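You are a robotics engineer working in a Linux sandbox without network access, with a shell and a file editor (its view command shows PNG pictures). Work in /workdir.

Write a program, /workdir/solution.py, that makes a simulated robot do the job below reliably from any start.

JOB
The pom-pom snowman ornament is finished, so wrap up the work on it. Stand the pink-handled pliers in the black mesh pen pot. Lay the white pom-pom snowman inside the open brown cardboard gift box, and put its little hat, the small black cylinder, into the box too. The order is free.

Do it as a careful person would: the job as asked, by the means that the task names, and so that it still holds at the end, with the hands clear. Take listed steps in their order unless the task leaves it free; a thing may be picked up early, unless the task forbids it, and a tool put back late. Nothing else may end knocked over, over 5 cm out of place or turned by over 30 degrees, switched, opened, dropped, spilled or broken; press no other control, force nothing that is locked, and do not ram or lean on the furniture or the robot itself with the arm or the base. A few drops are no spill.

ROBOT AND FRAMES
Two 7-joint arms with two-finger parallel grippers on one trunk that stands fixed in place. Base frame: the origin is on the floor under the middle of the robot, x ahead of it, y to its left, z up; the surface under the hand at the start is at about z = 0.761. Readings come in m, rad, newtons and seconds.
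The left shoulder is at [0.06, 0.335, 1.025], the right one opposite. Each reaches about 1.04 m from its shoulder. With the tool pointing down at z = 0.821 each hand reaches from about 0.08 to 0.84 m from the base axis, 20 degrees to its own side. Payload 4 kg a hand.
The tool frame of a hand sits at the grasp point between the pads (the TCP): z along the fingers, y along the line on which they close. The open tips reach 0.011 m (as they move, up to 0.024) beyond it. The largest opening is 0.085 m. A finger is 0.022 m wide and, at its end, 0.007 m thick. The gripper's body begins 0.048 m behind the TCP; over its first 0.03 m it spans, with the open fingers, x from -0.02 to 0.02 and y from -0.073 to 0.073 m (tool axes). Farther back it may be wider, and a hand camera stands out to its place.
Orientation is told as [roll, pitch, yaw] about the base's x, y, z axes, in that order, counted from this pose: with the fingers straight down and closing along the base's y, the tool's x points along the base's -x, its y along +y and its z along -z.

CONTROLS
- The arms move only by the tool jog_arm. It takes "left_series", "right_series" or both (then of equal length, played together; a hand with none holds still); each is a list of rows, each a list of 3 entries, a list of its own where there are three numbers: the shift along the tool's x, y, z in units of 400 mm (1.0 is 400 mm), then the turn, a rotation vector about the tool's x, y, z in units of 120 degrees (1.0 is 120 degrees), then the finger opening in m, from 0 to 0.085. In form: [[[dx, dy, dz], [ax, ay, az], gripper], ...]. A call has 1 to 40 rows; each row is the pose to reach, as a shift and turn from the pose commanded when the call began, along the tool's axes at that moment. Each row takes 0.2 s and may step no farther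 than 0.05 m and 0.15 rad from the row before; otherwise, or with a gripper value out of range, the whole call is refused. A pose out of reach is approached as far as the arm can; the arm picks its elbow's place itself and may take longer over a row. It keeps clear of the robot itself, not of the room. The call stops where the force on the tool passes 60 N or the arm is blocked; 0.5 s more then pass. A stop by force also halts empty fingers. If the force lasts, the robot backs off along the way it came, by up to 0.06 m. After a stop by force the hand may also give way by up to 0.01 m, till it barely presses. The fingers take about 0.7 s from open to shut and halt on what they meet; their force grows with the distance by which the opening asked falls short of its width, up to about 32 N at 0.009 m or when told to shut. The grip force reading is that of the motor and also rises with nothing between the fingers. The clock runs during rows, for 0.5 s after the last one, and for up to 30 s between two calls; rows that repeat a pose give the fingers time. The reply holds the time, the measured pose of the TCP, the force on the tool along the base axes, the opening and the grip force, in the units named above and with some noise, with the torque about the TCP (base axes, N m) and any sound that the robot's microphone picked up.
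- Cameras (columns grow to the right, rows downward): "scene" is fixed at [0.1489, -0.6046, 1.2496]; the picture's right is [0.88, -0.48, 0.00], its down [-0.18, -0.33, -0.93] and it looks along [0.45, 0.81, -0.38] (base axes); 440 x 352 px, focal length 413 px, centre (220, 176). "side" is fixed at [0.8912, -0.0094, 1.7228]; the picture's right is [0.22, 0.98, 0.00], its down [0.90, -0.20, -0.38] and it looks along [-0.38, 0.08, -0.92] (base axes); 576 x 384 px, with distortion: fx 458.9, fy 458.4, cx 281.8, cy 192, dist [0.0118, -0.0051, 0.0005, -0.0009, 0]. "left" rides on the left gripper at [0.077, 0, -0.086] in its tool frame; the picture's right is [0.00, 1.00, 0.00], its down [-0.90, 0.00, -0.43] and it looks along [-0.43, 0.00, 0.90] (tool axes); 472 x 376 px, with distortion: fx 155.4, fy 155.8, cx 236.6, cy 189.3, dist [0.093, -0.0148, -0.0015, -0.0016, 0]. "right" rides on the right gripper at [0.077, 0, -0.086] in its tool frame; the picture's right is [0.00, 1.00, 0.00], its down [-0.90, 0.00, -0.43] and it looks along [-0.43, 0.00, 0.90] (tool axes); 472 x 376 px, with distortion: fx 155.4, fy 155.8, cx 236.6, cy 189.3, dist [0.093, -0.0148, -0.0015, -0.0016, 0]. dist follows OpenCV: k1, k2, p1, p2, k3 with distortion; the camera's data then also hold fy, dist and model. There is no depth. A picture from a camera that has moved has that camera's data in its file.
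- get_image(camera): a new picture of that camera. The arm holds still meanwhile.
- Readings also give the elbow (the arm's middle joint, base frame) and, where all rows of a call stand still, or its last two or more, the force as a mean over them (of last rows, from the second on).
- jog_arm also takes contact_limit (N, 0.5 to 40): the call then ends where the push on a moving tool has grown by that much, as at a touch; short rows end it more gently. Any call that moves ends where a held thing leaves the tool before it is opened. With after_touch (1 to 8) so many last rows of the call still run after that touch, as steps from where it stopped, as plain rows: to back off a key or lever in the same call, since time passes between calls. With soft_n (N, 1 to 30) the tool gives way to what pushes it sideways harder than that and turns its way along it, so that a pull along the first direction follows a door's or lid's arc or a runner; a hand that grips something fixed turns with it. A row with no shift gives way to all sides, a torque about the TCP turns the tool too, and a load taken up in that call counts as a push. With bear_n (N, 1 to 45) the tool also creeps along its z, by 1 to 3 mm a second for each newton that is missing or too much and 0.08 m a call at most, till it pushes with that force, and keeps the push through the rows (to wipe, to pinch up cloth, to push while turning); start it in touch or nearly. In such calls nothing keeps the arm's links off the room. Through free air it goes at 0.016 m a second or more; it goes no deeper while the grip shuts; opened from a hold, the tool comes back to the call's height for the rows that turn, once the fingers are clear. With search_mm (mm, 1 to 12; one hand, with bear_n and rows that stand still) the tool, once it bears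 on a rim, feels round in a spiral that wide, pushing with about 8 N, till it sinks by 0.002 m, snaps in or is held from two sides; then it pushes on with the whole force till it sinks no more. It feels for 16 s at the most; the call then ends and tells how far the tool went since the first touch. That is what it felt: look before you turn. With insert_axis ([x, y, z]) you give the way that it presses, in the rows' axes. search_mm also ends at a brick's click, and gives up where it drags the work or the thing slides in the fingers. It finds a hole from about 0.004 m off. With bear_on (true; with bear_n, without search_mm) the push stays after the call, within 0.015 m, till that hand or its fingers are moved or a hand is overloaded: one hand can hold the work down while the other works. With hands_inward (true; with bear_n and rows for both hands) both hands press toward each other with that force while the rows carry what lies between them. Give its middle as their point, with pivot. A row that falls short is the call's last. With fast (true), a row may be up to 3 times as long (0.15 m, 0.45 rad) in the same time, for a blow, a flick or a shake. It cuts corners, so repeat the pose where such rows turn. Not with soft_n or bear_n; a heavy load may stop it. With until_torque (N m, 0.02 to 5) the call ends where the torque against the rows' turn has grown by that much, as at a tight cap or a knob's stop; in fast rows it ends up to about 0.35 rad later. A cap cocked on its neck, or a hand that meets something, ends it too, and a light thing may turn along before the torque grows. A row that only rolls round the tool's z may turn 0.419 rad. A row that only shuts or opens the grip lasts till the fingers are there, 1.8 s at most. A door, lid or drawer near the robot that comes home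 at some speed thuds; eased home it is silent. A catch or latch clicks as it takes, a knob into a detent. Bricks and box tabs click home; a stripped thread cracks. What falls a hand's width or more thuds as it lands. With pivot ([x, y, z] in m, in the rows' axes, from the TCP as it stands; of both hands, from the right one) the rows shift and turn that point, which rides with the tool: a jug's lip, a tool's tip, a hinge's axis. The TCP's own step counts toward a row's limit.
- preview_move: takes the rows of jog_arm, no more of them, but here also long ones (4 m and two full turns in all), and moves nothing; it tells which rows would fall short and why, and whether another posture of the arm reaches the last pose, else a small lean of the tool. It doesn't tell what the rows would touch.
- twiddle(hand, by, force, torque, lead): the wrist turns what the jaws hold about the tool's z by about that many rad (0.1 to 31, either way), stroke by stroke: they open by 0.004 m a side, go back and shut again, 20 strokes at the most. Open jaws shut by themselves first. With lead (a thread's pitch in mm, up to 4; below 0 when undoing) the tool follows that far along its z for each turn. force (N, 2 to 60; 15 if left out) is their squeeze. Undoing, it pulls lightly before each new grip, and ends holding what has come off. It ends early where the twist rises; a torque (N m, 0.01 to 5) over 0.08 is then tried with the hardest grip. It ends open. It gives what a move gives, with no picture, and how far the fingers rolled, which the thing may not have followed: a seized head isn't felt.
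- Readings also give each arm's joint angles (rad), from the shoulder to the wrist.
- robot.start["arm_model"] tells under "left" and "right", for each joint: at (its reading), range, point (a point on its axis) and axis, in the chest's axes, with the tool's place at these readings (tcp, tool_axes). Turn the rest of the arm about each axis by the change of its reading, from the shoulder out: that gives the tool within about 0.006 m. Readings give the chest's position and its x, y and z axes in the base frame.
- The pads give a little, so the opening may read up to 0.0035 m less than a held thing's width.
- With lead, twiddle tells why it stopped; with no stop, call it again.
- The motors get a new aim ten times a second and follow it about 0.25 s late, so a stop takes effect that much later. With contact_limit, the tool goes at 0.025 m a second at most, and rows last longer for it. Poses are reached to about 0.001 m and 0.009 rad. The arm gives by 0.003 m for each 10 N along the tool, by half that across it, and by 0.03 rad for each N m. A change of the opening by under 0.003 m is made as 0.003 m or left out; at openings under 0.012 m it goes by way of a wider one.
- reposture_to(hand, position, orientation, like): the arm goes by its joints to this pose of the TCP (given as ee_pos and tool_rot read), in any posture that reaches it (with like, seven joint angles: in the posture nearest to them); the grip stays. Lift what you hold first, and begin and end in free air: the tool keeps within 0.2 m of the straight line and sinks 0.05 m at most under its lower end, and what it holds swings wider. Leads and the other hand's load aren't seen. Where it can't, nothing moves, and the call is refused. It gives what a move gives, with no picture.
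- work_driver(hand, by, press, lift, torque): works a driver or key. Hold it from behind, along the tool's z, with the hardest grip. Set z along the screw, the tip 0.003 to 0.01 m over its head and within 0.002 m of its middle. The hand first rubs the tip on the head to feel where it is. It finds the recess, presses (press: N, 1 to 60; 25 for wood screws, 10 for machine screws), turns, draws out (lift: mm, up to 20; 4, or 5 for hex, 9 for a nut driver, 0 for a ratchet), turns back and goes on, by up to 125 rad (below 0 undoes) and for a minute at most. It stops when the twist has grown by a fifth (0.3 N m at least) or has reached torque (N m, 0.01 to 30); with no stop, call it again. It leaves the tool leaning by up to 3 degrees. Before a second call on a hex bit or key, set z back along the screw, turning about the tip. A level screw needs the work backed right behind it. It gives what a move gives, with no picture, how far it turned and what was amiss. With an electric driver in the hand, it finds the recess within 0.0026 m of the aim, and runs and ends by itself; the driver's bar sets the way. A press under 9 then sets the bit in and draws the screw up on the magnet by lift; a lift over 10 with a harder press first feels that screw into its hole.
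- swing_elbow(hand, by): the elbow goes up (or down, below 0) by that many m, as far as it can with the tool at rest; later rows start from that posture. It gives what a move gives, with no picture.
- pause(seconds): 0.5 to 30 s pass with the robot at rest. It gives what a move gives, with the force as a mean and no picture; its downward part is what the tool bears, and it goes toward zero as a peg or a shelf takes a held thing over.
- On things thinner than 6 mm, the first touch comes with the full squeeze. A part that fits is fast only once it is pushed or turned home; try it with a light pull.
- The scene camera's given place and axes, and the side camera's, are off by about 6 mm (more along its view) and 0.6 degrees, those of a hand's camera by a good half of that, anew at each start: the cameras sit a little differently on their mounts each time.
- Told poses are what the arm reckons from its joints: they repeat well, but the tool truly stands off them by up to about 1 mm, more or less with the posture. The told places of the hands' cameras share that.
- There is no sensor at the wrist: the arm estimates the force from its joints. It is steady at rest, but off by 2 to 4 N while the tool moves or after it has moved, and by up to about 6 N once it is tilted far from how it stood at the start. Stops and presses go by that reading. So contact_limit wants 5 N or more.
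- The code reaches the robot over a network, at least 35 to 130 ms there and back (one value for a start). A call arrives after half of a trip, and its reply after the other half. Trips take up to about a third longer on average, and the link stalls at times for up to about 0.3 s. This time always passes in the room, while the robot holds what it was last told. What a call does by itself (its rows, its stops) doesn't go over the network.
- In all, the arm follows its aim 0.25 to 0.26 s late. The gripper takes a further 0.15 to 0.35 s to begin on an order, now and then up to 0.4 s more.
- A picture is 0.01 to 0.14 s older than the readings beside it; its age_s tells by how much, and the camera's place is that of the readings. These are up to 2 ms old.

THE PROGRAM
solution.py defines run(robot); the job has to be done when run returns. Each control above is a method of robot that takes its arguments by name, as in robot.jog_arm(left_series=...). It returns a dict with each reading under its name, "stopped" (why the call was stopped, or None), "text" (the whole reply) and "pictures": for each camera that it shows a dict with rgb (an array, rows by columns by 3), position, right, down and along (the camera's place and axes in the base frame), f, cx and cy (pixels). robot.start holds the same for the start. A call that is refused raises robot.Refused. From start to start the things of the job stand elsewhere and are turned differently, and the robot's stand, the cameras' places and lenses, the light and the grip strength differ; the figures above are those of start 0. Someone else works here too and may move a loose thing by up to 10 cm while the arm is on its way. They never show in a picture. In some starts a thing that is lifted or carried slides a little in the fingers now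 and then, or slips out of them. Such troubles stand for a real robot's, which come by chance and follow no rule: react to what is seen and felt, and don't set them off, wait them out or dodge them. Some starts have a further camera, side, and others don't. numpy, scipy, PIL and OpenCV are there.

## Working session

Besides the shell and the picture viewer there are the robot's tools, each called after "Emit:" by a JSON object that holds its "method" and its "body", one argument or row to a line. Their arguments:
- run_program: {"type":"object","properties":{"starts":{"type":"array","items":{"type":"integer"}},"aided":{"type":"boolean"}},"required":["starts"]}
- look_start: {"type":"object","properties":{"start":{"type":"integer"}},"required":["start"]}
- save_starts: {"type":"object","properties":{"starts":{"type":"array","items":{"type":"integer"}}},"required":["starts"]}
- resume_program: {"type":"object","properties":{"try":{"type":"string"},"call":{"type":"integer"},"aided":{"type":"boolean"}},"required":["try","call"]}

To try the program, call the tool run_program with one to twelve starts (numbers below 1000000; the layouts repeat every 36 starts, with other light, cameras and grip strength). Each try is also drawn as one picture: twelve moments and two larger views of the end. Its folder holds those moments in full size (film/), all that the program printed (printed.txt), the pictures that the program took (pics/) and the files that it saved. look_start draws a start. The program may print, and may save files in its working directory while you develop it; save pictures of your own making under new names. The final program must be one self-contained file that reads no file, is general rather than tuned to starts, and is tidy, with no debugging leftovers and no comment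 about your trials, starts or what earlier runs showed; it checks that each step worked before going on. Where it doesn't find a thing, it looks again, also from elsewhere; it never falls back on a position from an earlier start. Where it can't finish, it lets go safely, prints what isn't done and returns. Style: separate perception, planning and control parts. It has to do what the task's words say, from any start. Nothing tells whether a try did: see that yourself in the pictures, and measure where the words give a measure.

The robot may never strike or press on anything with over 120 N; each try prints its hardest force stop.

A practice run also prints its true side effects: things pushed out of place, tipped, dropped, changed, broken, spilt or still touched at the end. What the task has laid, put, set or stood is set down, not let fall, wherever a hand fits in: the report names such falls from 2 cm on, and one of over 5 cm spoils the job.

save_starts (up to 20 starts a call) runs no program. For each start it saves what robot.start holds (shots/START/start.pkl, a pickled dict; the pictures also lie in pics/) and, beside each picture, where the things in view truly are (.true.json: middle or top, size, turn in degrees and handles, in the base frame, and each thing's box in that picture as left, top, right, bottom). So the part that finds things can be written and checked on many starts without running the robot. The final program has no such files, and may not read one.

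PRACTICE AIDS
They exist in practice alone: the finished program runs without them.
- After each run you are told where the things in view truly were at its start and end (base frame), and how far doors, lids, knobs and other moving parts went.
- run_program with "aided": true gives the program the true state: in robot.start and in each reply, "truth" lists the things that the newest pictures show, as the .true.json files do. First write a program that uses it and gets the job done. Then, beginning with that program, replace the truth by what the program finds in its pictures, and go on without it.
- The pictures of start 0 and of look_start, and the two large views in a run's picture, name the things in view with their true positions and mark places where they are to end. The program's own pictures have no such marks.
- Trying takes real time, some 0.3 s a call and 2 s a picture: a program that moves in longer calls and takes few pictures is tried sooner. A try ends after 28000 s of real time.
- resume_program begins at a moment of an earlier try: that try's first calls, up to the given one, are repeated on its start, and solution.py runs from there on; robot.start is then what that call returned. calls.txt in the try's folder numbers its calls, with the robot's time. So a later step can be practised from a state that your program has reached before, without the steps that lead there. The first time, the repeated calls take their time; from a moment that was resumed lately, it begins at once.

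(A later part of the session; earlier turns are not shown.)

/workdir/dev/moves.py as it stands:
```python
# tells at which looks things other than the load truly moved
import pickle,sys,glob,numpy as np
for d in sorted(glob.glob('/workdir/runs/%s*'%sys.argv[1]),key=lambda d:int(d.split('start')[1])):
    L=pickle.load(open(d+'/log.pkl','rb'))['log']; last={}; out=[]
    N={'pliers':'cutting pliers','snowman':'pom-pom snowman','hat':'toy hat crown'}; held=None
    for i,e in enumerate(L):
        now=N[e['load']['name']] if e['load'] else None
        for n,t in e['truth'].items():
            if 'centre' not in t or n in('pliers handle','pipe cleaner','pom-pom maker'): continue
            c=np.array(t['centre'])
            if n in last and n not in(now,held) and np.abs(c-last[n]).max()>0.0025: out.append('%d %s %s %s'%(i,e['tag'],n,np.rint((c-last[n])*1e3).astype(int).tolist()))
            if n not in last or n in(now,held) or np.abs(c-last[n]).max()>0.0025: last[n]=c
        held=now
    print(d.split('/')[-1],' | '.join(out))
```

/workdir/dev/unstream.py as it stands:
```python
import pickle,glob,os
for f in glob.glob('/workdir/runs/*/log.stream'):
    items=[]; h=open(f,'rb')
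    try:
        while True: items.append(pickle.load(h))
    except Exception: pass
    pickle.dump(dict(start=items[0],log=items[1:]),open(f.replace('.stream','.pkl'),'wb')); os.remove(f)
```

Emit:
{"method": "run_program", "body": {
  "starts": [115,116,118,119,120,123,124,125,127,128,130,131],
  "aided": true
}}

```text
start 115: the program ran to its end; ended at 157 s after 113 calls; force stops 0; side effects: none; picture: runs/020_start115/film.png
truly, at the start (base frame, m): cutting pliers middle [0.517, 0.062, 0.766], turned 134.0 degrees; pen pot middle [0.814, 0.272, 0.81], turned -177.0 degrees; pom-pom snowman middle [0.635, -0.128, 0.784]; gift box top [0.713, -0.006, 0.765], turned 164.0 degrees; toy hat crown middle [0.41, -0.237, 0.772], turned -100.0 degrees; gift box middle [0.713, -0.006, 0.796], turned 164.0 degrees; glue gun middle [0.656, -0.208, 0.81], turned 48.0 degrees; glue gun trigger middle [0.646, -0.219, 0.791], turned to -0.0 degrees (shut 0.0, open 16.0); checked ribbon middle [0.507, 0.197, 0.766], its own corners [[0.498, 0.223, 0.763], [0.475, 0.145, 0.761], [0.476, 0.145, 0.77], [0.498, 0.223, 0.772]], 36% lying open; ribbon spool middle [0.514, 0.2, 0.767], turned -24.0 degrees; pliers handle middle [0.531, 0.078, 0.766], turned to -0.0 degrees (shut 0.0, open 38.0); pipe cleaner middle [0.579, 0.205, 0.763]; grey second winding arch middle [0.563, 0.287, 0.769], turned to 0.0 degrees (shut 0.0, open 120.0); drip tile middle [0.717, -0.158, 0.763], turned -42.0 degrees; pom-pom maker middle [0.569, 0.3, 0.771], turned -15.0 degrees; pipe cleaner middle [0.626, 0.1, 0.763]
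truly, at the end (base frame, m): cutting pliers middle [0.832, 0.263, 0.843], turned 173.0 degrees; pen pot middle [0.814, 0.272, 0.81], turned -177.0 degrees; pom-pom snowman middle [0.705, -0.006, 0.793]; toy hat crown middle [0.738, 0.012, 0.776], turned -142.0 degrees; gift box middle [0.713, -0.006, 0.796], turned 164.0 degrees; pliers handle middle [0.832, 0.284, 0.842], turned to 0.2 degrees (shut 0.0, open 38.0); brown first winding arch middle [0.608, 0.35, 0.769], turned to 0.0 degrees (shut 0.0, open 120.0); pom-pom maker middle [0.592, 0.347, 0.771], turned -70.0 degrees; grey first winding arch middle [0.574, 0.312, 0.769], turned to -0.0 degrees (shut 0.0, open 120.0); pom-pom maker middle [0.569, 0.3, 0.771], turned -15.0 degrees; grey second winding arch middle [0.563, 0.287, 0.769], turned to 0.0 degrees (shut 0.0, open 120.0); brown second winding arch middle [0.576, 0.343, 0.769], turned to -0.0 degrees (shut 0.0, open 120.0); pipe cleaner middle [0.579, 0.205, 0.763]; pipe cleaner middle [0.626, 0.101, 0.763]; ribbon spool middle [0.514, 0.2, 0.767], turned -24.0 degrees; pipe cleaner middle [0.868, 0.422, 0.763]
truly, parts that move: glue gun trigger turns from 0 (shut) to 16 (open) degrees: -0 at the start, -0 to -0 on the way, -0 at the end; pliers handle turns from 0 (shut) to 38 (open) degrees: -0 at the start, -0 to 0.2 on the way, 0.2 at the end; grey second winding arch turns from 0 (shut) to 120 (open) degrees: 0 at the start, 0 to 0 on the way, 0 at the end; grey first winding arch turns from 0 (shut) to 120 (open) degrees: -0 at the start, -0 to -0 on the way, -0 at the end; brown second winding arch turns from 0 (shut) to 120 (open) degrees: -0 at the start, -0 to -0 on the way, -0 at the end; brown first winding arch turns from 0 (shut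) to 120 (open) degrees: 0 at the start, 0 to 0 on the way, 0 at the end; wire stand turns from 0 (shut) to 100 (open) degrees: -0 at the start, -0 to -0 on the way, -0 at the end; heat switch slides from 0 (shut) to 5 (open) mm: -0 at the start, -0 to -0 on the way, -0 at the end
Done: the hat into the box.
Done: the snowman into the box.
Done: the pliers into the pot.
t 157 looks 38 cpu 49 mem 222

start 116: the program ran to its end; ended at 178 s after 129 calls; force stops 0; side effects: none; picture: runs/020_start116/film.png
truly, at the start (base frame, m): cutting pliers middle [0.551, 0.026, 0.766], turned 173.0 degrees; pen pot middle [0.82, 0.181, 0.81], turned -53.0 degrees; pom-pom snowman middle [0.685, -0.178, 0.784]; gift box top [0.74, -0.06, 0.765], turned 0.0 degrees; toy hat crown middle [0.529, -0.115, 0.772], turned 150.0 degrees; gift box middle [0.74, -0.06, 0.796], turned 0.0 degrees; glue gun middle [0.706, -0.258, 0.81], turned 48.0 degrees; glue gun trigger middle [0.696, -0.269, 0.791], turned to -0.0 degrees (shut 0.0, open 16.0); pliers handle middle [0.552, 0.048, 0.766], turned to -0.0 degrees (shut 0.0, open 38.0); checked ribbon middle [0.557, 0.147, 0.766], its own corners [[0.548, 0.173, 0.763], [0.525, 0.095, 0.761], [0.526, 0.095, 0.77], [0.548, 0.173, 0.772]], 36% lying open; ribbon spool middle [0.564, 0.15, 0.767], turned -24.0 degrees; drip tile middle [0.767, -0.208, 0.763], turned -42.0 degrees
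truly, at the end (base frame, m): cutting pliers middle [0.837, 0.169, 0.842], turned -176.0 degrees; pen pot middle [0.82, 0.181, 0.81], turned -53.0 degrees; pom-pom snowman middle [0.723, -0.063, 0.791]; gift box top [0.735, -0.061, 0.765], turned -1.0 degrees; toy hat crown middle [0.751, -0.034, 0.776], turned 59.0 degrees; gift box middle [0.735, -0.061, 0.796], turned -1.0 degrees; pliers handle middle [0.838, 0.191, 0.84], turned to 0.0 degrees (shut 0.0, open 38.0); pipe cleaner middle [0.629, 0.155, 0.763]; pom-pom maker middle [0.619, 0.25, 0.771], turned -15.0 degrees; grey second winding arch middle [0.613, 0.237, 0.769], turned to 0.0 degrees (shut 0.0, open 120.0); grey first winding arch middle [0.624, 0.262, 0.769], turned to -0.0 degrees (shut 0.0, open 120.0); brown first winding arch middle [0.658, 0.3, 0.769], turned to 0.0 degrees (shut 0.0, open 120.0); pom-pom maker middle [0.642, 0.297, 0.771], turned -70.0 degrees; brown second winding arch middle [0.626, 0.293, 0.769], turned to -0.0 degrees (shut 0.0, open 120.0); pipe cleaner middle [0.679, 0.053, 0.763]; ribbon spool middle [0.564, 0.15, 0.767], turned -24.0 degrees
truly, parts that move: glue gun trigger turns from 0 (shut) to 16 (open) degrees: -0 at the start, -0 to -0 on the way, -0 at the end; pliers handle turns from 0 (shut) to 38 (open) degrees: -0 at the start, -0 to -0 on the way, 0 at the end; grey second winding arch turns from 0 (shut) to 120 (open) degrees: 0 at the start, 0 to 0 on the way, 0 at the end; grey first winding arch turns from 0 (shut) to 120 (open) degrees: -0 at the start, -0 to -0 on the way, -0 at the end; brown second winding arch turns from 0 (shut) to 120 (open) degrees: -0 at the start, -0 to -0 on the way, -0 at the end; brown first winding arch turns from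 0 (shut) to 120 (open) degrees: 0 at the start, 0 to 0 on the way, 0 at the end; wire stand turns from 0 (shut) to 100 (open) degrees: -0 at the start, -0 to -0 on the way, -0 at the end; heat switch slides from 0 (shut) to 5 (open) mm: -0 at the start, -0 to -0 on the way, -0 at the end
Setback with the pliers: the left hand did not get through (stopped in row 3 (left hand): the held thing left the tool; the commanded pose is now the measured one).
Done: the hat into the box.
Done: the snowman into the box.
Done: the pliers into the pot.
t 178 looks 43 cpu 52 mem 237

start 118: the program ran to its end; ended at 170 s after 114 calls; force stops 0; side effects: none; picture: runs/020_start118/film.png
truly, at the start (base frame, m): cutting pliers middle [0.674, 0.15, 0.766], turned -66.0 degrees; pen pot middle [0.995, 0.014, 0.81], turned -38.0 degrees; pom-pom snowman middle [0.642, -0.115, 0.784]; gift box top [0.746, -0.069, 0.765], turned -69.0 degrees; toy hat crown middle [0.566, 0.079, 0.772], turned -132.0 degrees; gift box middle [0.746, -0.069, 0.796], turned -69.0 degrees; glue gun middle [0.6, -0.187, 0.81], turned 3.0 degrees; glue gun trigger middle [0.585, -0.188, 0.791], turned to -0.0 degrees (shut 0.0, open 16.0); drip tile middle [0.678, -0.195, 0.763], turned -87.0 degrees; pliers handle middle [0.655, 0.14, 0.766], turned to 0.0 degrees (shut 0.0, open 38.0)
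truly, at the end (base frame, m): cutting pliers middle [1.008, -0.003, 0.843], turned 165.0 degrees; pen pot middle [0.995, 0.014, 0.81], turned -38.0 degrees; pom-pom snowman middle [0.746, -0.068, 0.79]; toy hat crown middle [0.773, -0.076, 0.776], turned 157.0 degrees; gift box middle [0.746, -0.069, 0.796], turned -69.0 degrees; pliers handle middle [1.016, 0.017, 0.841], turned to 0.0 degrees (shut 0.0, open 38.0); pipe cleaner middle [0.797, 0.053, 0.763]; pipe cleaner middle [0.837, 0.16, 0.763]; yarn end middle [0.892, -0.117, 0.776]; grey second winding arch middle [0.884, 0.229, 0.769], turned to 0.0 degrees (shut 0.0, open 120.0); pom-pom maker middle [0.897, 0.234, 0.771], turned -60.0 degrees; ribbon spool middle [0.788, 0.202, 0.767], turned -69.0 degrees; grey first winding arch middle [0.909, 0.239, 0.769], turned to -0.0 degrees (shut 0.0, open 120.0); checked ribbon middle [0.78, 0.205, 0.766], its own corners [[0.793, 0.23, 0.763], [0.721, 0.191, 0.761], [0.722, 0.191, 0.77], [0.793, 0.23, 0.772]], 36% lying open; yarn ball middle [0.914, -0.177, 0.806], turned -115.0 degrees; brown first winding arch middle [0.96, 0.242, 0.769], turned to 0.0 degrees (shut 0.0, open 120.0)
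truly, parts that move: glue gun trigger turns from 0 (shut) to 16 (open) degrees: -0 at the start, -0 to -0 on the way, -0 at the end; pliers handle turns from 0 (shut) to 38 (open) degrees: 0 at the start, 0 to 0 on the way, 0 at the end; grey second winding arch turns from 0 (shut) to 120 (open) degrees: 0 at the start, 0 to 0 on the way, 0 at the end; grey first winding arch turns from 0 (shut) to 120 (open) degrees: -0 at the start, -0 to -0 on the way, -0 at the end; wire stand turns from 0 (shut) to 100 (open) degrees: -0 at the start, -0 to -0 on the way, -0 at the end; heat switch slides from 0 (shut) to 5 (open) mm: -0 at the start, -0 to -0 on the way, -0 at the end; brown second winding arch turns from 0 (shut) to 120 (open) degrees: -0 at the start, -0 to -0 on the way, -0 at the end; brown first winding arch turns from 0 (shut) to 120 (open) degrees: 0 at the start, 0 to 0 on the way, 0 at the end
Done: the hat into the box.
Done: the snowman into the box.
Done: the pliers into the pot.
t 169 looks 38 cpu 47 mem 228

start 119: the program ran to its end; ended at 170 s after 114 calls; force stops 0; side effects: none; picture: runs/020_start119/film.png
truly, at the start (base frame, m): cutting pliers middle [0.53, -0.006, 0.766], turned 41.0 degrees; pen pot middle [0.787, 0.225, 0.81], turned 64.0 degrees; pom-pom snowman middle [0.685, -0.178, 0.784]; gift box top [0.74, -0.06, 0.765], turned 0.0 degrees; toy hat crown middle [0.461, -0.258, 0.772], turned 123.0 degrees; gift box middle [0.74, -0.06, 0.796], turned 0.0 degrees; checked ribbon middle [0.557, 0.147, 0.766], its own corners [[0.548, 0.173, 0.763], [0.525, 0.095, 0.761], [0.526, 0.095, 0.77], [0.548, 0.173, 0.772]], 36% lying open; ribbon spool middle [0.564, 0.15, 0.767], turned -24.0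 degrees; pliers handle middle [0.546, -0.022, 0.766], turned to -0.0 degrees (shut 0.0, open 38.0); grey second winding arch middle [0.613, 0.237, 0.769], turned to 0.0 degrees (shut 0.0, open 120.0); pom-pom maker middle [0.619, 0.25, 0.771], turned -15.0 degrees; grey first winding arch middle [0.624, 0.262, 0.769], turned to -0.0 degrees (shut 0.0, open 120.0); pipe cleaner middle [0.629, 0.155, 0.763]; brown second winding arch middle [0.626, 0.293, 0.769], turned to -0.0 degrees (shut 0.0, open 120.0); glue gun middle [0.706, -0.258, 0.81], turned 48.0 degrees; pom-pom maker middle [0.642, 0.297, 0.771], turned -70.0 degrees
truly, at the end (base frame, m): cutting pliers middle [0.804, 0.212, 0.843], turned 176.0 degrees; pen pot middle [0.787, 0.225, 0.81], turned 64.0 degrees; pom-pom snowman middle [0.746, -0.058, 0.789]; gift box top [0.74, -0.06, 0.765], turned 0.0 degrees; toy hat crown middle [0.764, -0.037, 0.776], turned 152.0 degrees; gift box middle [0.74, -0.06, 0.796], turned 0.0 degrees; pliers handle middle [0.807, 0.233, 0.841], turned to 0.0 degrees (shut 0.0, open 38.0); pom-pom maker middle [0.619, 0.25, 0.771], turned -15.0 degrees; brown first winding arch middle [0.658, 0.3, 0.769], turned to 0.0 degrees (shut 0.0, open 120.0); grey first winding arch middle [0.624, 0.262, 0.769], turned to -0.0 degrees (shut 0.0, open 120.0); pom-pom maker middle [0.642, 0.297, 0.771], turned -70.0 degrees; grey second winding arch middle [0.613, 0.237, 0.769], turned to 0.0 degrees (shut 0.0, open 120.0); brown second winding arch middle [0.626, 0.293, 0.769], turned to -0.0 degrees (shut 0.0, open 120.0); pipe cleaner middle [0.629, 0.155, 0.763]; ribbon spool middle [0.564, 0.15, 0.767], turned -24.0 degrees; checked ribbon middle [0.557, 0.147, 0.766],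 its own corners [[0.548, 0.173, 0.763], [0.525, 0.095, 0.761], [0.526, 0.095, 0.77], [0.548, 0.173, 0.772]], 36% lying open
truly, parts that move: pliers handle turns from 0 (shut) to 38 (open) degrees: -0 at the start, -0 to -0 on the way, 0 at the end; grey second winding arch turns from 0 (shut) to 120 (open) degrees: 0 at the start, 0 to 0 on the way, 0 at the end; grey first winding arch turns from 0 (shut) to 120 (open) degrees: -0 at the start, -0 to -0 on the way, -0 at the end; brown second winding arch turns from 0 (shut) to 120 (open) degrees: -0 at the start, -0 to -0 on the way, -0 at the end; brown first winding arch turns from 0 (shut) to 120 (open) degrees: 0 at the start, 0 to 0 on the way, 0 at the end; heat switch slides from 0 (shut) to 5 (open) mm: -0 at the start, -0 to -0 on the way, -0 at the end; glue gun trigger turns from 0 (shut) to 16 (open) degrees: -0 at the start, -0 to -0 on the way, -0 at the end; wire stand turns from 0 (shut) to 100 (open) degrees: -0 at the start, -0 to -0 on the way, -0 at the end
Done: the hat into the box.
Done: the snowman into the box.
Done: the pliers into the pot.
t 170 looks 38 cpu 47 mem 225

start 120: the program ran to its end; ended at 173 s after 114 calls; force stops 0; side effects: none; picture: runs/020_start120/film.png
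truly, at the start (base frame, m): cutting pliers middle [0.625, 0.25, 0.766], turned 46.0 degrees; pen pot middle [0.897, -0.019, 0.81], turned -139.0 degrees; pom-pom snowman middle [0.536, -0.151, 0.784]; gift box top [0.656, -0.136, 0.765], turned 122.0 degrees; toy hat crown middle [0.493, -0.043, 0.772], turned -158.0 degrees; gift box middle [0.656, -0.136, 0.796], turned 122.0 degrees; glue gun middle [0.494, -0.222, 0.81], turned 3.0 degrees; glue gun trigger middle [0.479, -0.223, 0.791], turned to -0.0 degrees (shut 0.0, open 16.0); wire stand middle [0.529, -0.221, 0.767], turned to -0.0 degrees (shut 0.0, open 100.0); drip tile middle [0.572, -0.23, 0.763], turned -87.0 degrees
truly, at the end (base frame, m): cutting pliers middle [0.906, -0.026, 0.844], turned -110.0 degrees; pen pot middle [0.897, -0.019, 0.81], turned -139.0 degrees; pom-pom snowman middle [0.655, -0.141, 0.789]; gift box top [0.656, -0.136, 0.765], turned 122.0 degrees; toy hat crown middle [0.682, -0.135, 0.776], turned -124.0 degrees; gift box middle [0.656, -0.136, 0.796], turned 122.0 degrees; pliers handle middle [0.913, -0.006, 0.841], turned to 0.0 degrees (shut 0.0, open 38.0); pipe cleaner middle [0.691, 0.017, 0.763]; pipe cleaner middle [0.731, 0.125, 0.763]; grey second winding arch middle [0.778, 0.194, 0.769], turned to 0.0 degrees (shut 0.0, open 120.0); pom-pom maker middle [0.791, 0.199, 0.771], turned -60.0 degrees; grey first winding arch middle [0.803, 0.204, 0.769], turned to -0.0 degrees (shut 0.0, open 120.0); ribbon spool middle [0.682, 0.167, 0.767], turned -69.0 degrees; brown first winding arch middle [0.854, 0.207, 0.769], turned to 0.0 degrees (shut 0.0, open 120.0); pom-pom maker middle [0.84, 0.216, 0.771], turned -115.0 degrees; yarn ball middle [0.808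, -0.212, 0.806], turned -115.0 degrees
truly, parts that move: glue gun trigger turns from 0 (shut) to 16 (open) degrees: -0 at the start, -0 to -0 on the way, -0 at the end; wire stand turns from 0 (shut) to 100 (open) degrees: -0 at the start, -0 to -0 on the way, -0 at the end; pliers handle turns from 0 (shut) to 38 (open) degrees: -0 at the start, -0 to -0 on the way, 0 at the end; grey second winding arch turns from 0 (shut) to 120 (open) degrees: 0 at the start, 0 to 0 on the way, 0 at the end; grey first winding arch turns from 0 (shut) to 120 (open) degrees: -0 at the start, -0 to -0 on the way, -0 at the end; brown second winding arch turns from 0 (shut) to 120 (open) degrees: -0 at the start, -0 to -0 on the way, -0 at the end; heat switch slides from 0 (shut) to 5 (open) mm: -0 at the start, -0 to -0 on the way, -0 at the end; brown first winding arch turns from 0 (shut) to 120 (open) degrees: 0 at the start, 0 to 0 on the way, 0 at the end
Done: the hat into the box.
Done: the snowman into the box.
Done: the pliers into the pot.
t 172 looks 38 cpu 53 mem 227

start 123: the program ran to its end; ended at 192 s after 127 calls; force stops 0; side effects: none; picture: runs/020_start123/film.png
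truly, at the start (base frame, m): cutting pliers middle [0.605, 0.14, 0.766], turned 122.0 degrees; pen pot middle [0.882, 0.05, 0.81], turned 12.0 degrees; pom-pom snowman middle [0.571, -0.115, 0.784]; gift box top [0.693, -0.071, 0.765], turned -45.0 degrees; toy hat crown middle [0.469, -0.039, 0.772], turned -38.0 degrees; gift box middle [0.693, -0.071, 0.796], turned -45.0 degrees; glue gun middle [0.529, -0.187, 0.81], turned 3.0 degrees; glue gun trigger middle [0.514, -0.188, 0.791], turned to -0.0 degrees (shut 0.0, open 16.0); drip tile middle [0.607, -0.195, 0.763], turned -87.0 degrees; pliers handle middle [0.623, 0.152, 0.766], turned to -0.0 degrees (shut 0.0, open 38.0)
truly, at the end (base frame, m): cutting pliers middle [0.891, 0.043, 0.844], turned -97.0 degrees; pen pot middle [0.882, 0.05, 0.81], turned 12.0 degrees; pom-pom snowman middle [0.702, -0.081, 0.789]; gift box top [0.693, -0.071, 0.765], turned -45.0 degrees; toy hat crown middle [0.699, -0.046, 0.776], turned -73.0 degrees; gift box middle [0.693, -0.071, 0.796], turned -45.0 degrees; pliers handle middle [0.897, 0.064, 0.841], turned to 0.0 degrees (shut 0.0, open 38.0); pipe cleaner middle [0.726, 0.053, 0.763]; pipe cleaner middle [0.766, 0.16, 0.763]; ribbon spool middle [0.717, 0.202, 0.767], turned -69.0 degrees; checked ribbon middle [0.71, 0.205, 0.766], its own corners [[0.722, 0.23, 0.763], [0.651, 0.191, 0.761], [0.651, 0.191, 0.77], [0.722, 0.23, 0.772]], 36% lying open; grey second winding arch middle [0.814, 0.229, 0.769], turned to 0.0 degrees (shut 0.0, open 120.0); pom-pom maker middle [0.826, 0.234, 0.771], turned -60.0 degrees; grey first winding arch middle [0.839, 0.239, 0.769], turned to -0.0 degrees (shut 0.0, open 120.0); pom-pom maker middle [0.876, 0.251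, 0.771], turned -115.0 degrees; brown first winding arch middle [0.889, 0.242, 0.769], turned to 0.0 degrees (shut 0.0, open 120.0)
truly, parts that move: glue gun trigger turns from 0 (shut) to 16 (open) degrees: -0 at the start, -0 to -0 on the way, -0 at the end; pliers handle turns from 0 (shut) to 38 (open) degrees: -0 at the start, -0 to -0 on the way, 0 at the end; grey second winding arch turns from 0 (shut) to 120 (open) degrees: 0 at the start, 0 to 0 on the way, 0 at the end; grey first winding arch turns from 0 (shut) to 120 (open) degrees: -0 at the start, -0 to -0 on the way, -0 at the end; brown second winding arch turns from 0 (shut) to 120 (open) degrees: -0 at the start, -0 to -0 on the way, -0 at the end; wire stand turns from 0 (shut) to 100 (open) degrees: -0 at the start, -0 to -0 on the way, -0 at the end; heat switch slides from 0 (shut) to 5 (open) mm: -0 at the start, -0 to -0 on the way, -0 at the end; brown first winding arch turns from 0 (shut) to 120 (open) degrees: 0 at the start, 0 to 0 on the way, 0 at the end
Setback with the hat: the cameras show the hat out of place.
Done: the hat into the box.
Done: the snowman into the box.
Done: the pliers into the pot.
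t 192 looks 43 cpu 60 mem 239

start 124: the program ran to its end; ended at 146 s after 104 calls; force stops 0; side effects: none; picture: runs/020_start124/film.png
truly, at the start (base frame, m): cutting pliers middle [0.699, -0.002, 0.766], turned -90.0 degrees; pen pot middle [0.924, -0.027, 0.81], turned 35.0 degrees; pom-pom snowman middle [0.571, -0.115, 0.784]; gift box top [0.709, -0.263, 0.765], turned 119.0 degrees; toy hat crown middle [0.361, -0.074, 0.772], turned -119.0 degrees; gift box middle [0.709, -0.263, 0.796], turned 119.0 degrees; glue gun middle [0.529, -0.187, 0.81], turned 3.0 degrees; glue gun trigger middle [0.514, -0.188, 0.791], turned to -0.0 degrees (shut 0.0, open 16.0); drip tile middle [0.607, -0.195, 0.763], turned -87.0 degrees; pliers handle middle [0.677, -0.004, 0.766], turned to -0.0 degrees (shut 0.0, open 38.0); pipe cleaner middle [0.726, 0.053, 0.763]; checked ribbon middle [0.71, 0.205, 0.766], its own corners [[0.722, 0.23, 0.763], [0.651, 0.191, 0.761], [0.651, 0.191, 0.77], [0.722, 0.23, 0.772]], 36% lying open; ribbon spool middle [0.717, 0.202, 0.767], turned -69.0 degrees
truly, at the end (base frame, m): cutting pliers middle [0.938, -0.043, 0.843], turned 153.0 degrees; pen pot middle [0.924, -0.027, 0.81], turned 35.0 degrees; pom-pom snowman middle [0.707, -0.267, 0.789]; gift box top [0.709, -0.263, 0.765], turned 119.0 degrees; toy hat crown middle [0.734, -0.264, 0.776], turned -150.0 degrees; gift box middle [0.709, -0.263, 0.796], turned 119.0 degrees; pliers handle middle [0.946, -0.023, 0.842], turned to 0.0 degrees (shut 0.0, open 38.0); yarn end middle [0.821, -0.117, 0.776]; pipe cleaner middle [0.726, 0.053, 0.763]; yarn ball middle [0.843, -0.177, 0.806], turned -115.0 degrees; pipe cleaner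 middle [0.766, 0.16, 0.763]; grey second winding arch middle [0.814, 0.229, 0.769], turned to 0.0 degrees (shut 0.0, open 120.0); pom-pom maker middle [0.826, 0.234, 0.771], turned -60.0 degrees; ribbon spool middle [0.717, 0.202, 0.767], turned -69.0 degrees; grey first winding arch middle [0.839, 0.239, 0.769], turned to -0.0 degrees (shut 0.0, open 120.0); checked ribbon middle [0.71, 0.205, 0.766], its own corners [[0.722, 0.23, 0.763], [0.651, 0.191, 0.761], [0.651, 0.191, 0.77], [0.722, 0.23, 0.772]], 36% lying open
truly, parts that move: glue gun trigger turns from 0 (shut) to 16 (open) degrees: -0 at the start, -0 to -0 on the way, -0 at the end; pliers handle turns from 0 (shut) to 38 (open) degrees: -0 at the start, -0 to -0 on the way, 0 at the end; heat switch slides from 0 (shut) to 5 (open) mm: -0 at the start, -0 to -0 on the way, -0 at the end; wire stand turns from 0 (shut) to 100 (open) degrees: -0 at the start, -0 to -0 on the way, -0 at the end; grey second winding arch turns from 0 (shut) to 120 (open) degrees: 0 at the start, 0 to 0 on the way, 0 at the end; grey first winding arch turns from 0 (shut) to 120 (open) degrees: -0 at the start, -0 to -0 on the way, -0 at the end; brown first winding arch turns from 0 (shut) to 120 (open) degrees: 0 at the start, 0 to 0 on the way, 0 at the end
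Done: the hat into the box.
Done: the snowman into the box.
Done: the pliers into the pot.
t 146 looks 36 cpu 45 mem 222

start 125: the program ran to its end; ended at 177 s after 114 calls; force stops 0; side effects: none; picture: runs/020_start125/film.png
truly, at the start (base frame, m): cutting pliers middle [0.653, 0.149, 0.766], turned 98.0 degrees; pen pot middle [0.954, -0.009, 0.81], turned -22.0 degrees; pom-pom snowman middle [0.606, -0.08, 0.784]; gift box top [0.728, -0.035, 0.765], turned -45.0 degrees; toy hat crown middle [0.484, -0.088, 0.772], turned 132.0 degrees; gift box middle [0.728, -0.035, 0.796], turned -45.0 degrees; pliers handle middle [0.674, 0.154, 0.766], turned to -0.0 degrees (shut 0.0, open 38.0); glue gun middle [0.564, -0.152, 0.81], turned 3.0 degrees; glue gun trigger middle [0.55, -0.152, 0.791], turned to -0.0 degrees (shut 0.0, open 16.0); checked ribbon middle [0.745, 0.241, 0.766], its own corners [[0.757, 0.265, 0.763], [0.686, 0.226, 0.761], [0.686, 0.226, 0.77], [0.757, 0.265, 0.772]], 36% lying open; pipe cleaner middle [0.761, 0.088, 0.763]; ribbon spool middle [0.753, 0.238, 0.767], turned -69.0 degrees
truly, at the end (base frame, m): cutting pliers middle [0.969, -0.021, 0.841], turned -178.0 degrees; pen pot middle [0.954, -0.009, 0.81], turned -22.0 degrees; pom-pom snowman middle [0.72, -0.031, 0.789]; toy hat crown middle [0.759, -0.028, 0.776], turned 173.0 degrees; gift box middle [0.728, -0.035, 0.796], turned -45.0 degrees; pliers handle middle [0.971, 0.001, 0.839], turned to 0.0 degrees (shut 0.0, open 38.0); yarn end middle [0.857, -0.081, 0.776]; pipe cleaner middle [0.761, 0.088, 0.763]; yarn ball middle [0.878, -0.141, 0.806], turned -115.0 degrees; pipe cleaner middle [0.802, 0.195, 0.763]; ribbon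 spool middle [0.753, 0.238, 0.767], turned -69.0 degrees; grey second winding arch middle [0.849, 0.265, 0.769], turned to 0.0 degrees (shut 0.0, open 120.0); pom-pom maker middle [0.862, 0.27, 0.771], turned -60.0 degrees; checked ribbon middle [0.745, 0.241, 0.766], its own corners [[0.757, 0.265, 0.763], [0.686, 0.226, 0.761], [0.686, 0.226, 0.77], [0.757, 0.265, 0.772]], 36% lying open; grey first winding arch middle [0.874, 0.274, 0.769], turned to -0.0 degrees (shut 0.0, open 120.0); brown first winding arch middle [0.925, 0.278, 0.769], turned to 0.0 degrees (shut 0.0, open 120.0)
truly, parts that move: pliers handle turns from 0 (shut) to 38 (open) degrees: -0 at the start, -0 to -0 on the way, 0 at the end; glue gun trigger turns from 0 (shut) to 16 (open) degrees: -0 at the start, -0 to -0 on the way, -0 at the end; grey second winding arch turns from 0 (shut) to 120 (open) degrees: 0 at the start, 0 to 0 on the way, 0 at the end; grey first winding arch turns from 0 (shut) to 120 (open) degrees: -0 at the start, -0 to -0 on the way, -0 at the end; brown second winding arch turns from 0 (shut) to 120 (open) degrees: -0 at the start, -0 to -0 on the way, -0 at the end; heat switch slides from 0 (shut) to 5 (open) mm: -0 at the start, -0 to -0 on the way, -0 at the end; wire stand turns from 0 (shut) to 100 (open) degrees: -0 at the start, -0 to -0 on the way, -0 at the end; brown first winding arch turns from 0 (shut) to 120 (open) degrees: 0 at the start, 0 to 0 on the way, 0 at the end
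Done: the hat into the box.
Done: the snowman into the box.
Done: the pliers into the pot.
t 177 looks 38 cpu 50 mem 220

start 127: the program ran to its end; ended at 174 s after 115 calls; force stops 0; side effects: none; picture: runs/020_start127/film.png
truly, at the start (base frame, m): cutting pliers middle [0.663, 0.279, 0.766], turned -127.0 degrees; pen pot middle [0.935, 0.121, 0.81], turned -140.0 degrees; pom-pom snowman middle [0.606, -0.08, 0.784]; gift box top [0.707, -0.056, 0.765], turned 127.0 degrees; toy hat crown middle [0.439, 0.049, 0.772], turned 3.0 degrees; gift box middle [0.707, -0.056, 0.796], turned 127.0 degrees; pliers handle middle [0.645, 0.291, 0.766], turned to 0.0 degrees (shut 0.0, open 38.0); glue gun middle [0.564, -0.152, 0.81], turned 3.0 degrees; glue gun trigger middle [0.55, -0.152, 0.791], turned to -0.0 degrees (shut 0.0, open 16.0)
truly, at the end (base frame, m): cutting pliers middle [0.95, 0.107, 0.842], turned 168.0 degrees; pen pot middle [0.935, 0.121, 0.81], turned -140.0 degrees; pom-pom snowman middle [0.714, -0.063, 0.789]; gift box top [0.707, -0.056, 0.765], turned 127.0 degrees; toy hat crown middle [0.714, -0.033, 0.776], turned -49.0 degrees; gift box middle [0.707, -0.056, 0.796], turned 127.0 degrees; pliers handle middle [0.955, 0.128, 0.841], turned to -0.0 degrees (shut 0.0, open 38.0); pipe cleaner middle [0.802, 0.195, 0.763]; pipe cleaner middle [0.761, 0.088, 0.763]; grey second winding arch middle [0.849, 0.265, 0.769], turned to 0.0 degrees (shut 0.0, open 120.0); ribbon spool middle [0.753, 0.238, 0.767], turned -69.0 degrees; pom-pom maker middle [0.862, 0.27, 0.771], turned -60.0 degrees; checked ribbon middle [0.745, 0.241, 0.766], its own corners [[0.757, 0.265, 0.763], [0.686, 0.226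, 0.761], [0.686, 0.226, 0.77], [0.757, 0.265, 0.772]], 36% lying open; grey first winding arch middle [0.874, 0.274, 0.769], turned to -0.0 degrees (shut 0.0, open 120.0); pom-pom maker middle [0.911, 0.287, 0.771], turned -115.0 degrees; brown first winding arch middle [0.925, 0.278, 0.769], turned to 0.0 degrees (shut 0.0, open 120.0)
truly, parts that move: pliers handle turns from 0 (shut) to 38 (open) degrees: 0 at the start, 0 to 0 on the way, -0 at the end; glue gun trigger turns from 0 (shut) to 16 (open) degrees: -0 at the start, -0 to -0 on the way, -0 at the end; grey second winding arch turns from 0 (shut) to 120 (open) degrees: 0 at the start, 0 to 0 on the way, 0 at the end; grey first winding arch turns from 0 (shut) to 120 (open) degrees: -0 at the start, -0 to -0 on the way, -0 at the end; wire stand turns from 0 (shut) to 100 (open) degrees: -0 at the start, -0 to -0 on the way, -0 at the end; brown second winding arch turns from 0 (shut) to 120 (open) degrees: -0 at the start, -0 to -0 on the way, -0 at the end; brown first winding arch turns from 0 (shut) to 120 (open) degrees: 0 at the start, 0 to 0 on the way, 0 at the end
Done: the hat into the box.
Done: the snowman into the box.
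Done: the pliers into the pot.
t 174 looks 38 cpu 51 mem 221

start 128: the program ran to its end; ended at 176 s after 113 calls; force stops 0; side effects: none; picture: runs/020_start128/film.png
truly, at the start (base frame, m): cutting pliers middle [0.555, 0.102, 0.766], turned -35.0 degrees; pen pot middle [0.89, -0.02, 0.81], turned -122.0 degrees; pom-pom snowman middle [0.536, -0.151, 0.784]; gift box top [0.658, -0.106, 0.765], turned -45.0 degrees; toy hat crown middle [0.591, -0.032, 0.774], turned -7.0 degrees; gift box middle [0.658, -0.106, 0.796], turned -45.0 degrees; glue gun middle [0.494, -0.222, 0.81], turned 3.0 degrees; glue gun trigger middle [0.479, -0.223, 0.791], turned to -0.0 degrees (shut 0.0, open 16.0); drip tile middle [0.572, -0.23, 0.763], turned -87.0 degrees
truly, at the end (base frame, m): cutting pliers middle [0.91, -0.026, 0.842], turned -175.0 degrees; pen pot middle [0.89, -0.02, 0.81], turned -122.0 degrees; pom-pom snowman middle [0.651, -0.119, 0.792]; gift box top [0.658, -0.106, 0.765], turned -45.0 degrees; toy hat crown middle [0.667, -0.079, 0.776], turned 96.0 degrees; gift box middle [0.658, -0.106, 0.796], turned -45.0 degrees; pliers handle middle [0.905, -0.005, 0.841], turned to -0.0 degrees (shut 0.0, open 38.0); yarn end middle [0.786, -0.152, 0.776]; yarn ball middle [0.808, -0.212, 0.806], turned -115.0 degrees; pipe cleaner middle [0.691, 0.017, 0.763]; pipe cleaner middle [0.731, 0.125, 0.763]; grey second winding arch middle [0.778, 0.194, 0.769], turned to 0.0 degrees (shut 0.0, open 120.0); ribbon spool middle [0.682, 0.167, 0.767], turned -69.0 degrees; pom-pom maker middle [0.791, 0.199, 0.771], turned -60.0 degrees; checked ribbon middle [0.674, 0.17, 0.766], its own corners [[0.687, 0.194, 0.763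], [0.615, 0.156, 0.761], [0.616, 0.155, 0.77], [0.687, 0.194, 0.772]], 36% lying open; grey first winding arch middle [0.803, 0.204, 0.769], turned to -0.0 degrees (shut 0.0, open 120.0)
truly, parts that move: glue gun trigger turns from 0 (shut) to 16 (open) degrees: -0 at the start, -0 to -0 on the way, -0 at the end; pliers handle turns from 0 (shut) to 38 (open) degrees: -0 at the start, -0 to -0 on the way, -0 at the end; grey second winding arch turns from 0 (shut) to 120 (open) degrees: 0 at the start, 0 to 0 on the way, 0 at the end; grey first winding arch turns from 0 (shut) to 120 (open) degrees: -0 at the start, -0 to -0 on the way, -0 at the end; brown second winding arch turns from 0 (shut) to 120 (open) degrees: -0 at the start, -0 to -0 on the way, -0 at the end; wire stand turns from 0 (shut) to 100 (open) degrees: -0 at the start, -0 to -0 on the way, -0 at the end; heat switch slides from 0 (shut) to 5 (open) mm: -0 at the start, -0 to -0 on the way, -0 at the end; brown first winding arch turns from 0 (shut) to 120 (open) degrees: 0 at the start, 0 to 0 on the way, 0 at the end
Done: the hat into the box.
Done: the snowman into the box.
Done: the pliers into the pot.
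t 175 looks 38 cpu 53 mem 230

start 130: the program ran to its end; ended at 166 s after 119 calls; force stops 0; side effects: none; picture: runs/020_start130/film.png
truly, at the start (base frame, m): cutting pliers middle [0.817, 0.104, 0.768], turned -8.0 degrees; pen pot middle [0.94, 0.024, 0.81], turned 92.0 degrees; pom-pom snowman middle [0.571, -0.115, 0.784]; gift box top [0.702, -0.292, 0.765], turned -167.0 degrees; toy hat crown middle [0.417, -0.081, 0.772], turned -112.0 degrees; gift box middle [0.702, -0.292, 0.796], turned -167.0 degrees; glue gun middle [0.529, -0.187, 0.81], turned 3.0 degrees; drip tile middle [0.607, -0.195, 0.763], turned -87.0 degrees
truly, at the end (base frame, m): cutting pliers middle [0.929, 0.021, 0.834], turned -45.0 degrees; pen pot middle [0.94, 0.021, 0.81], turned 95.0 degrees; pom-pom snowman middle [0.702, -0.285, 0.789]; gift box top [0.702, -0.292, 0.765], turned -167.0 degrees; toy hat crown middle [0.72, -0.308, 0.776], turned 81.0 degrees; gift box middle [0.702, -0.292, 0.796], turned -167.0 degrees; pliers handle middle [0.946, 0.035, 0.834], turned to -0.0 degrees (shut 0.0, open 38.0); pipe cleaner middle [0.726, 0.053, 0.763]; pipe cleaner middle [0.766, 0.16, 0.763]; yarn end middle [0.821, -0.117, 0.776]; pom-pom maker middle [0.826, 0.234, 0.771], turned -60.0 degrees; grey second winding arch middle [0.814, 0.229, 0.769], turned to 0.0 degrees (shut 0.0, open 120.0); grey first winding arch middle [0.839, 0.239, 0.769], turned to -0.0 degrees (shut 0.0, open 120.0); brown first winding arch middle [0.889, 0.242, 0.769], turned to 0.0 degrees (shut 0.0, open 120.0); pom-pom maker middle [0.876, 0.251, 0.771], turned -115.0 degrees; brown second winding arch middle [0.862, 0.26, 0.769], turned to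 -0.0 degrees (shut 0.0, open 120.0)
truly, parts that move: heat switch slides from 0 (shut) to 5 (open) mm: -0 at the start, -0 to -0 on the way, -0 at the end; wire stand turns from 0 (shut) to 100 (open) degrees: -0 at the start, -0 to -0 on the way, -0 at the end; glue gun trigger turns from 0 (shut) to 16 (open) degrees: -0 at the start, -0 to -0 on the way, -0 at the end; pliers handle turns from 0 (shut) to 38 (open) degrees: 0.2 at the start, -0 to 0.2 on the way, -0 at the end; grey second winding arch turns from 0 (shut) to 120 (open) degrees: 0 at the start, 0 to 0 on the way, 0 at the end; grey first winding arch turns from 0 (shut) to 120 (open) degrees: -0 at the start, -0 to -0 on the way, -0 at the end; brown first winding arch turns from 0 (shut) to 120 (open) degrees: 0 at the start, 0 to 0 on the way, 0 at the end; brown second winding arch turns from 0 (shut) to 120 (open) degrees: -0 at the start, -0 to -0 on the way, -0 at the end
Setback with the hat: the cameras show the hat out of place.
Done: the hat into the box.
Done: the snowman into the box.
Done: the pliers into the pot.
t 166 looks 41 cpu 52 mem 239

start 131: the program ran to its end; ended at 489 s after 358 calls; force stops 0; side effects: pen pot tipped; pen pot was pushed out of place; picture: runs/020_start131/film.png
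truly, at the start (base frame, m): cutting pliers middle [0.279, 0.403, 0.766], turned 94.0 degrees; pen pot middle [0.609, 0.599, 0.81], turned 82.0 degrees; pom-pom snowman middle [0.485, 0.222, 0.784]; gift box top [0.517, 0.333, 0.765], turned 175.0 degrees; toy hat crown middle [0.405, 0.307, 0.772], turned 45.0 degrees; gift box middle [0.518, 0.333, 0.796], turned 175.0 degrees; pom-pom maker middle [0.419, 0.65, 0.771], turned -15.0 degrees; grey second winding arch middle [0.413, 0.637, 0.769], turned to 0.0 degrees (shut 0.0, open 120.0); pipe cleaner middle [0.429, 0.555, 0.763]; grey first winding arch middle [0.424, 0.662, 0.769], turned to -0.0 degrees (shut 0.0, open 120.0); glue gun middle [0.506, 0.142, 0.81], turned 48.0 degrees; ribbon spool middle [0.364, 0.55, 0.767], turned -24.0 degrees; pom-pom maker middle [0.442, 0.697, 0.771], turned -70.0 degrees; glue gun trigger middle [0.497, 0.131, 0.791], turned to -0.0 degrees (shut 0.0, open 16.0); brown second winding arch middle [0.426, 0.693, 0.769], turned to -0.0 degrees (shut 0.0, open 120.0); checked ribbon middle [0.357, 0.547, 0.766], its own corners [[0.348, 0.573, 0.763], [0.325, 0.495, 0.761], [0.326, 0.495, 0.77], [0.348, 0.573, 0.772]], 36% lying open
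truly, at the end (base frame, m): cutting pliers middle [0.451, 0.775, 0.768], turned -30.0 degrees; pen pot middle [0.617, 0.656, 0.801], turned -151.0 degrees; pom-pom snowman middle [0.508, 0.336, 0.79]; gift box top [0.518, 0.332, 0.765], turned 176.0 degrees; toy hat crown middle [0.521, 0.305, 0.776], turned 120.0 degrees; gift box middle [0.518, 0.332, 0.796], turned 176.0 degrees; pipe cleaner middle [0.718, 0.773, 0.763]; coiling dowel middle [0.665, 0.82, 0.765], turned -86.0 degrees; brown first winding arch middle [0.458, 0.7, 0.769], turned to 0.0 degrees (shut 0.0, open 120.0); pipe cleaner middle [0.747, 0.772, 0.763]; pom-pom maker middle [0.442, 0.697, 0.771], turned -70.0 degrees; wooden base middle [0.58, 0.86, 0.765], turned -90.0 degrees; pliers handle middle [0.463, 0.793, 0.772], turned to 0.0 degrees (shut 0.0, open 38.0); brown second winding arch middle [0.426, 0.693, 0.769], turned to -0.0 degrees (shut 0.0, open 120.0); grey first winding arch middle [0.424, 0.662, 0.769], turned to -0.0 degrees (shut 0.0, open 120.0); pom-pom maker middle [0.419, 0.65, 0.771], turned -15.0 degrees
truly, parts that move: grey second winding arch turns from 0 (shut) to 120 (open) degrees: 0 at the start, 0 to 0 on the way, 0 at the end; grey first winding arch turns from 0 (shut) to 120 (open) degrees: -0 at the start, -0 to -0 on the way, -0 at the end; glue gun trigger turns from 0 (shut) to 16 (open) degrees: -0 at the start, -0 to -0 on the way, -0 at the end; brown second winding arch turns from 0 (shut) to 120 (open) degrees: -0 at the start, -0 to -0 on the way, -0 at the end; brown first winding arch turns from 0 (shut) to 120 (open) degrees: 0 at the start, 0 to 0 on the way, 0 at the end; wire stand turns from 0 (shut) to 100 (open) degrees: -0 at the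 start, -0 to -0 on the way, -0 at the end; pliers handle turns from 0 (shut) to 38 (open) degrees: -0 at the start, -0 to 34.4 on the way, 0 at the end; heat switch slides from 0 (shut) to 5 (open) mm: -0 at the start, -0 to -0 on the way, -0 at the end
Setback with the pliers: it did not end up in the pot.
Setback with the pliers: it lay badly and had to be moved first.
Setback with the pliers: it lay badly and had to be moved first.
Setback with the pliers: the pot was not found.
Setback with the pliers: the pot was not found.
Setback with the pliers: the pot was not found.
Done: the hat into the box.
Done: the snowman into the box.
Not done: the pliers into the pot.
t 487 looks 99 cpu 124 mem 375
```

```bash
cd /workdir && python dev/brief.py 020 >/tmp/b.txt; grep -v "^==" /tmp/b.txt | cut -c1-170 | head -14; awk '/plan pliers/{f=1} f' runs/020_start131/calls.log | sed 's/, /,/g; s/stopped in row/STOP/' | cut -c1-190 | head -48; python dev/moves.py 020_start131
```

```text
    135 pick l 3 G [594,31,782] [0,0,173] F [0,0,1] w 0.0704 0.3 stopped in row 3 (left hand): the force on the tool changed by as much as was asked; the commanded pose n
    138 pick/rise l 6  [594,31,828] [0,0,173] F [-1,0,0] w 0.0363 0.0 stopped in row 3 (left hand): the held thing left the tool; the commanded pose is now the measured o
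    look 8 UNCONFIRMED hat sight 1.00 agree 0.00 shift 36
    look 6 UNCONFIRMED hat sight 1.00 agree 0.00 shift 37
    look 24 ['left'] load snowman seen True merit 0.57 slid 13 d[9,0,-6] [0,11,0]
    look 37 UNCONFIRMED pot sight 0.88 agree 0.54 shift 21
    look 43 ['left'] load pliers seen False merit 0.00 slid 0 d[0,0,0] [0,0,0]
    look 44 UNCONFIRMED pot sight 1.00 agree 0.72 shift 95
    look 49 ['left'] load pliers seen True merit 0.68 slid 17 d[4,0,11] [0,-4,0]
    look 50 UNCONFIRMED pot sight 0.91 agree -0.02 shift 53
    look 50 search pot 3 views NOT FOUND true [617,656,801]
    look 50 search pot 3 views NOT FOUND true [617,656,801]
    search pliers 3 views ([398,815,766],'tilt',0,'agree 0.55','') true [451,775,768]
    look 51 search pot 6 views NOT FOUND true [617,656,801]
      plan pliers ('left',70,'tilt',14) 2.0s
134 pick l 8  [290,373,941] [0,14,86] q [-0.9,0.1,-0.5,2.2,-0.2,1.0,2.2] F [0,0,0] w 0.07 0.0  
   look 27 ['left'] 
      plan pliers ('left',70,'tilt',28) 1.8s
139 pick l 8  [291,357,901] [1,-28,94] q [0.4,0.2,-0.1,2.3,0.6,0.9,0.6] F [-2,0,0] w 0.07 0.0  
   look 28 ['left'] 
140 pick l 3  [292,358,843] [0,-28,94] q [0.4,0.4,-0.1,2.4,0.7,0.7,0.4] F [0,-1,0] w 0.07 0.1  
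   look 29 ['left'] 
141 pick l 1  [291,358,838] [0,-28,94] q [0.4,0.4,-0.1,2.4,0.7,0.7,0.4] F [0,-1,0] w 0.07 0.1  
144 pick l 3 G [292,358,783] [0,-28,94] q [0.5,0.6,0.0,2.4,0.9,0.5,0.2] F [0,0,1] w 0.07 0.1  
   look 30 ['left'] 
145 pick l 1  [292,357,784] [0,-28,94] q [0.5,0.6,0.0,2.4,0.9,0.5,0.2] F [-1,-3,3] w 0.054 30.6  
148 pick/rise l 7  [291,358,905] [0,-28,94] q [0.3,0.2,-0.1,2.3,0.6,1.0,0.6] F [0,-1,-4] w 0.054 30.7  
   look 31 ['left'] load pliers seen True merit 0.10 slid 0 d[0,0,0] [0,0,0]
153 place l 19  [503,538,1013] [0,40,-150] q [-0.1,0.1,0.3,2.1,0.2,0.2,-0.3] F [-2,-2,-2] w 0.054 31.2  
   look 32 ['left','scene','side'] load pliers seen True merit 0.06 slid 0 d[0,0,0] [0,0,0]
155 place l 4  [606,597,1007] [-1,56,-151] q [-0.1,0.4,0.3,2.1,0.1,-0.3,-0.2] F [-3,-2,-3] w 0.0536 30.6  
   look 33 ['left','scene','side'] load pliers seen True merit 0.06 slid 0 d[0,0,0] [0,0,0]
157 place l 1  [603,596,995] [0,56,-150] q [-0.2,0.4,0.3,2.1,0.1,-0.3,-0.2] F [-2,-2,-2] w 0.0536 30.7  
   look 34 ['left'] load pliers seen True merit 0.06 slid 0 d[0,0,0] [0,0,0]
158 place l 1  [604,597,995] [0,56,-150] q [-0.2,0.4,0.3,2.1,0.1,-0.3,-0.2] F [-2,-2,-2] w 0.0536 31.0  
160 place l 2 G [604,596,959] [0,56,-150] q [-0.2,0.5,0.3,2.1,0.1,-0.4,-0.2] F [-2,-2,-2] w 0.0536 30.9  
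   look 35 ['left','scene','side'] load pliers seen True merit 0.05 slid 0 d[0,0,0] [0,0,0]
164 place l 4 G [602,597,892] [0,56,-150] q [-0.2,0.6,0.3,2.2,0.0,-0.7,-0.2] F [-4,-3,-1] w 0.0536 30.9  
   look 36 ['left','scene','side'] load pliers seen True merit 0.07 slid 0 d[0,0,0] [0,0,0]
166 place/let_go l 1  [602,597,891] [0,56,-150] q [-0.2,0.6,0.3,2.2,0.0,-0.7,-0.2] F [-4,-4,0] w 0.072 0.0  
168 place l 7  [530,555,947] [0,56,-150] q [-0.1,0.4,0.3,2.4,-0.0,-0.6,-0.1] F [-3,-2,-2] w 0.072 0.1  
   look 37 ['left','scene','side'] 
      UNCONFIRMED pot sight 0.88 agree 0.54 shift 21
      search pot 3 views ([588,587,810],'tilt',0,'agree 0.55','') true [590,588,810]
      search pliers 3 views ([615,603,766],'tilt',0,'agree 0.53','spread',32,'') true [630,582,766]
   look 38 ['left','scene','side'] 
      plan pliers None 0.5s
      plan pliers ('left',54,'tilt',0) 0.5s
177 pick l 9  [655,626,942] [0,0,-150] q [-0.4,1.0,0.1,0.6,-0.1,1.5,-0.0] F [1,-1,1] w 0.054 0.0  
   look 39 ['left'] 
      plan pliers ('left',54,'tilt',0) 0.6s
179 pick l 2  [655,623,901] [0,0,-151] q [-0.4,1.0,0.1,0.7,-0.1,1.4,-0.0] F [0,0,2] w 0.054 0.2  
   look 40 ['left'] 
180 pick l 3  [654,626,844] [0,0,-150] q [-0.4,1.0,0.1,0.8,-0.1,1.3,-0.0] F [0,0,1] w 0.054 0.0  
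   look 41 ['left'] 
182 pick l 1  [652,624,839] [0,0,-150] q [-0.4,1.0,0.1,0.8,-0.1,1.3,-0.0] F [0,-1,2] w 0.054 0.1  
184 pick l 3 G [653,624,784] [0,0,-150] q [-0.4,1.1,0.1,0.9,-0.1,1.2,-0.0] F [1,0,1] w 0.054 0.0  
   look 42 ['left'] 
186 pick l 1  [653,625,784] [0,0,-150] q [-0.4,1.1,0.1,0.9,-0.1,1.2,-0.0] F [2,1,2] w 0.0267 30.9  
188 pick/rise l 7  [653,626,905] [0,0,-150] q [-0.4,1.0,0.1,0.7,-0.1,1.4,-0.0] F [0,-1,-4] w 0.026 30.9  
   look 43 ['left'] load pliers seen False merit 0.00 slid 0 d[0,0,0] [0,0,0]
192 lay_down l 14  [532,761,907] [0,0,-60] q [-0.6,0.9,0.4,0.9,-0.3,1.4,-1.2] F [0,-1,-2] w 0.026 31.0  
020_start131 25 place toy hat crown [-1, -4, 0] | 26 place toy hat crown [-1, -3, 0] | 36 place pen pot [-19, -9, 0] | 43 pick pen pot [-19, -14, 90] | 44 recover pen pot [8, 105, -90] | 49 pick pen pot [38, -25, -9] | 50 recover yarn clipping [-11, 13, 0] | 52 locate clothes peg [-50, -18, 0] | 56 locate clothes peg [50, 18, 0] | 64 locate clothes peg [-50, -18, 0] | 72 locate clothes peg [50, 18, 0] | 80 locate clothes peg [-50, -18, 0] | 88 locate clothes peg [50, 18, 0] | 96 locate clothes peg [-50, -18, 0]
```

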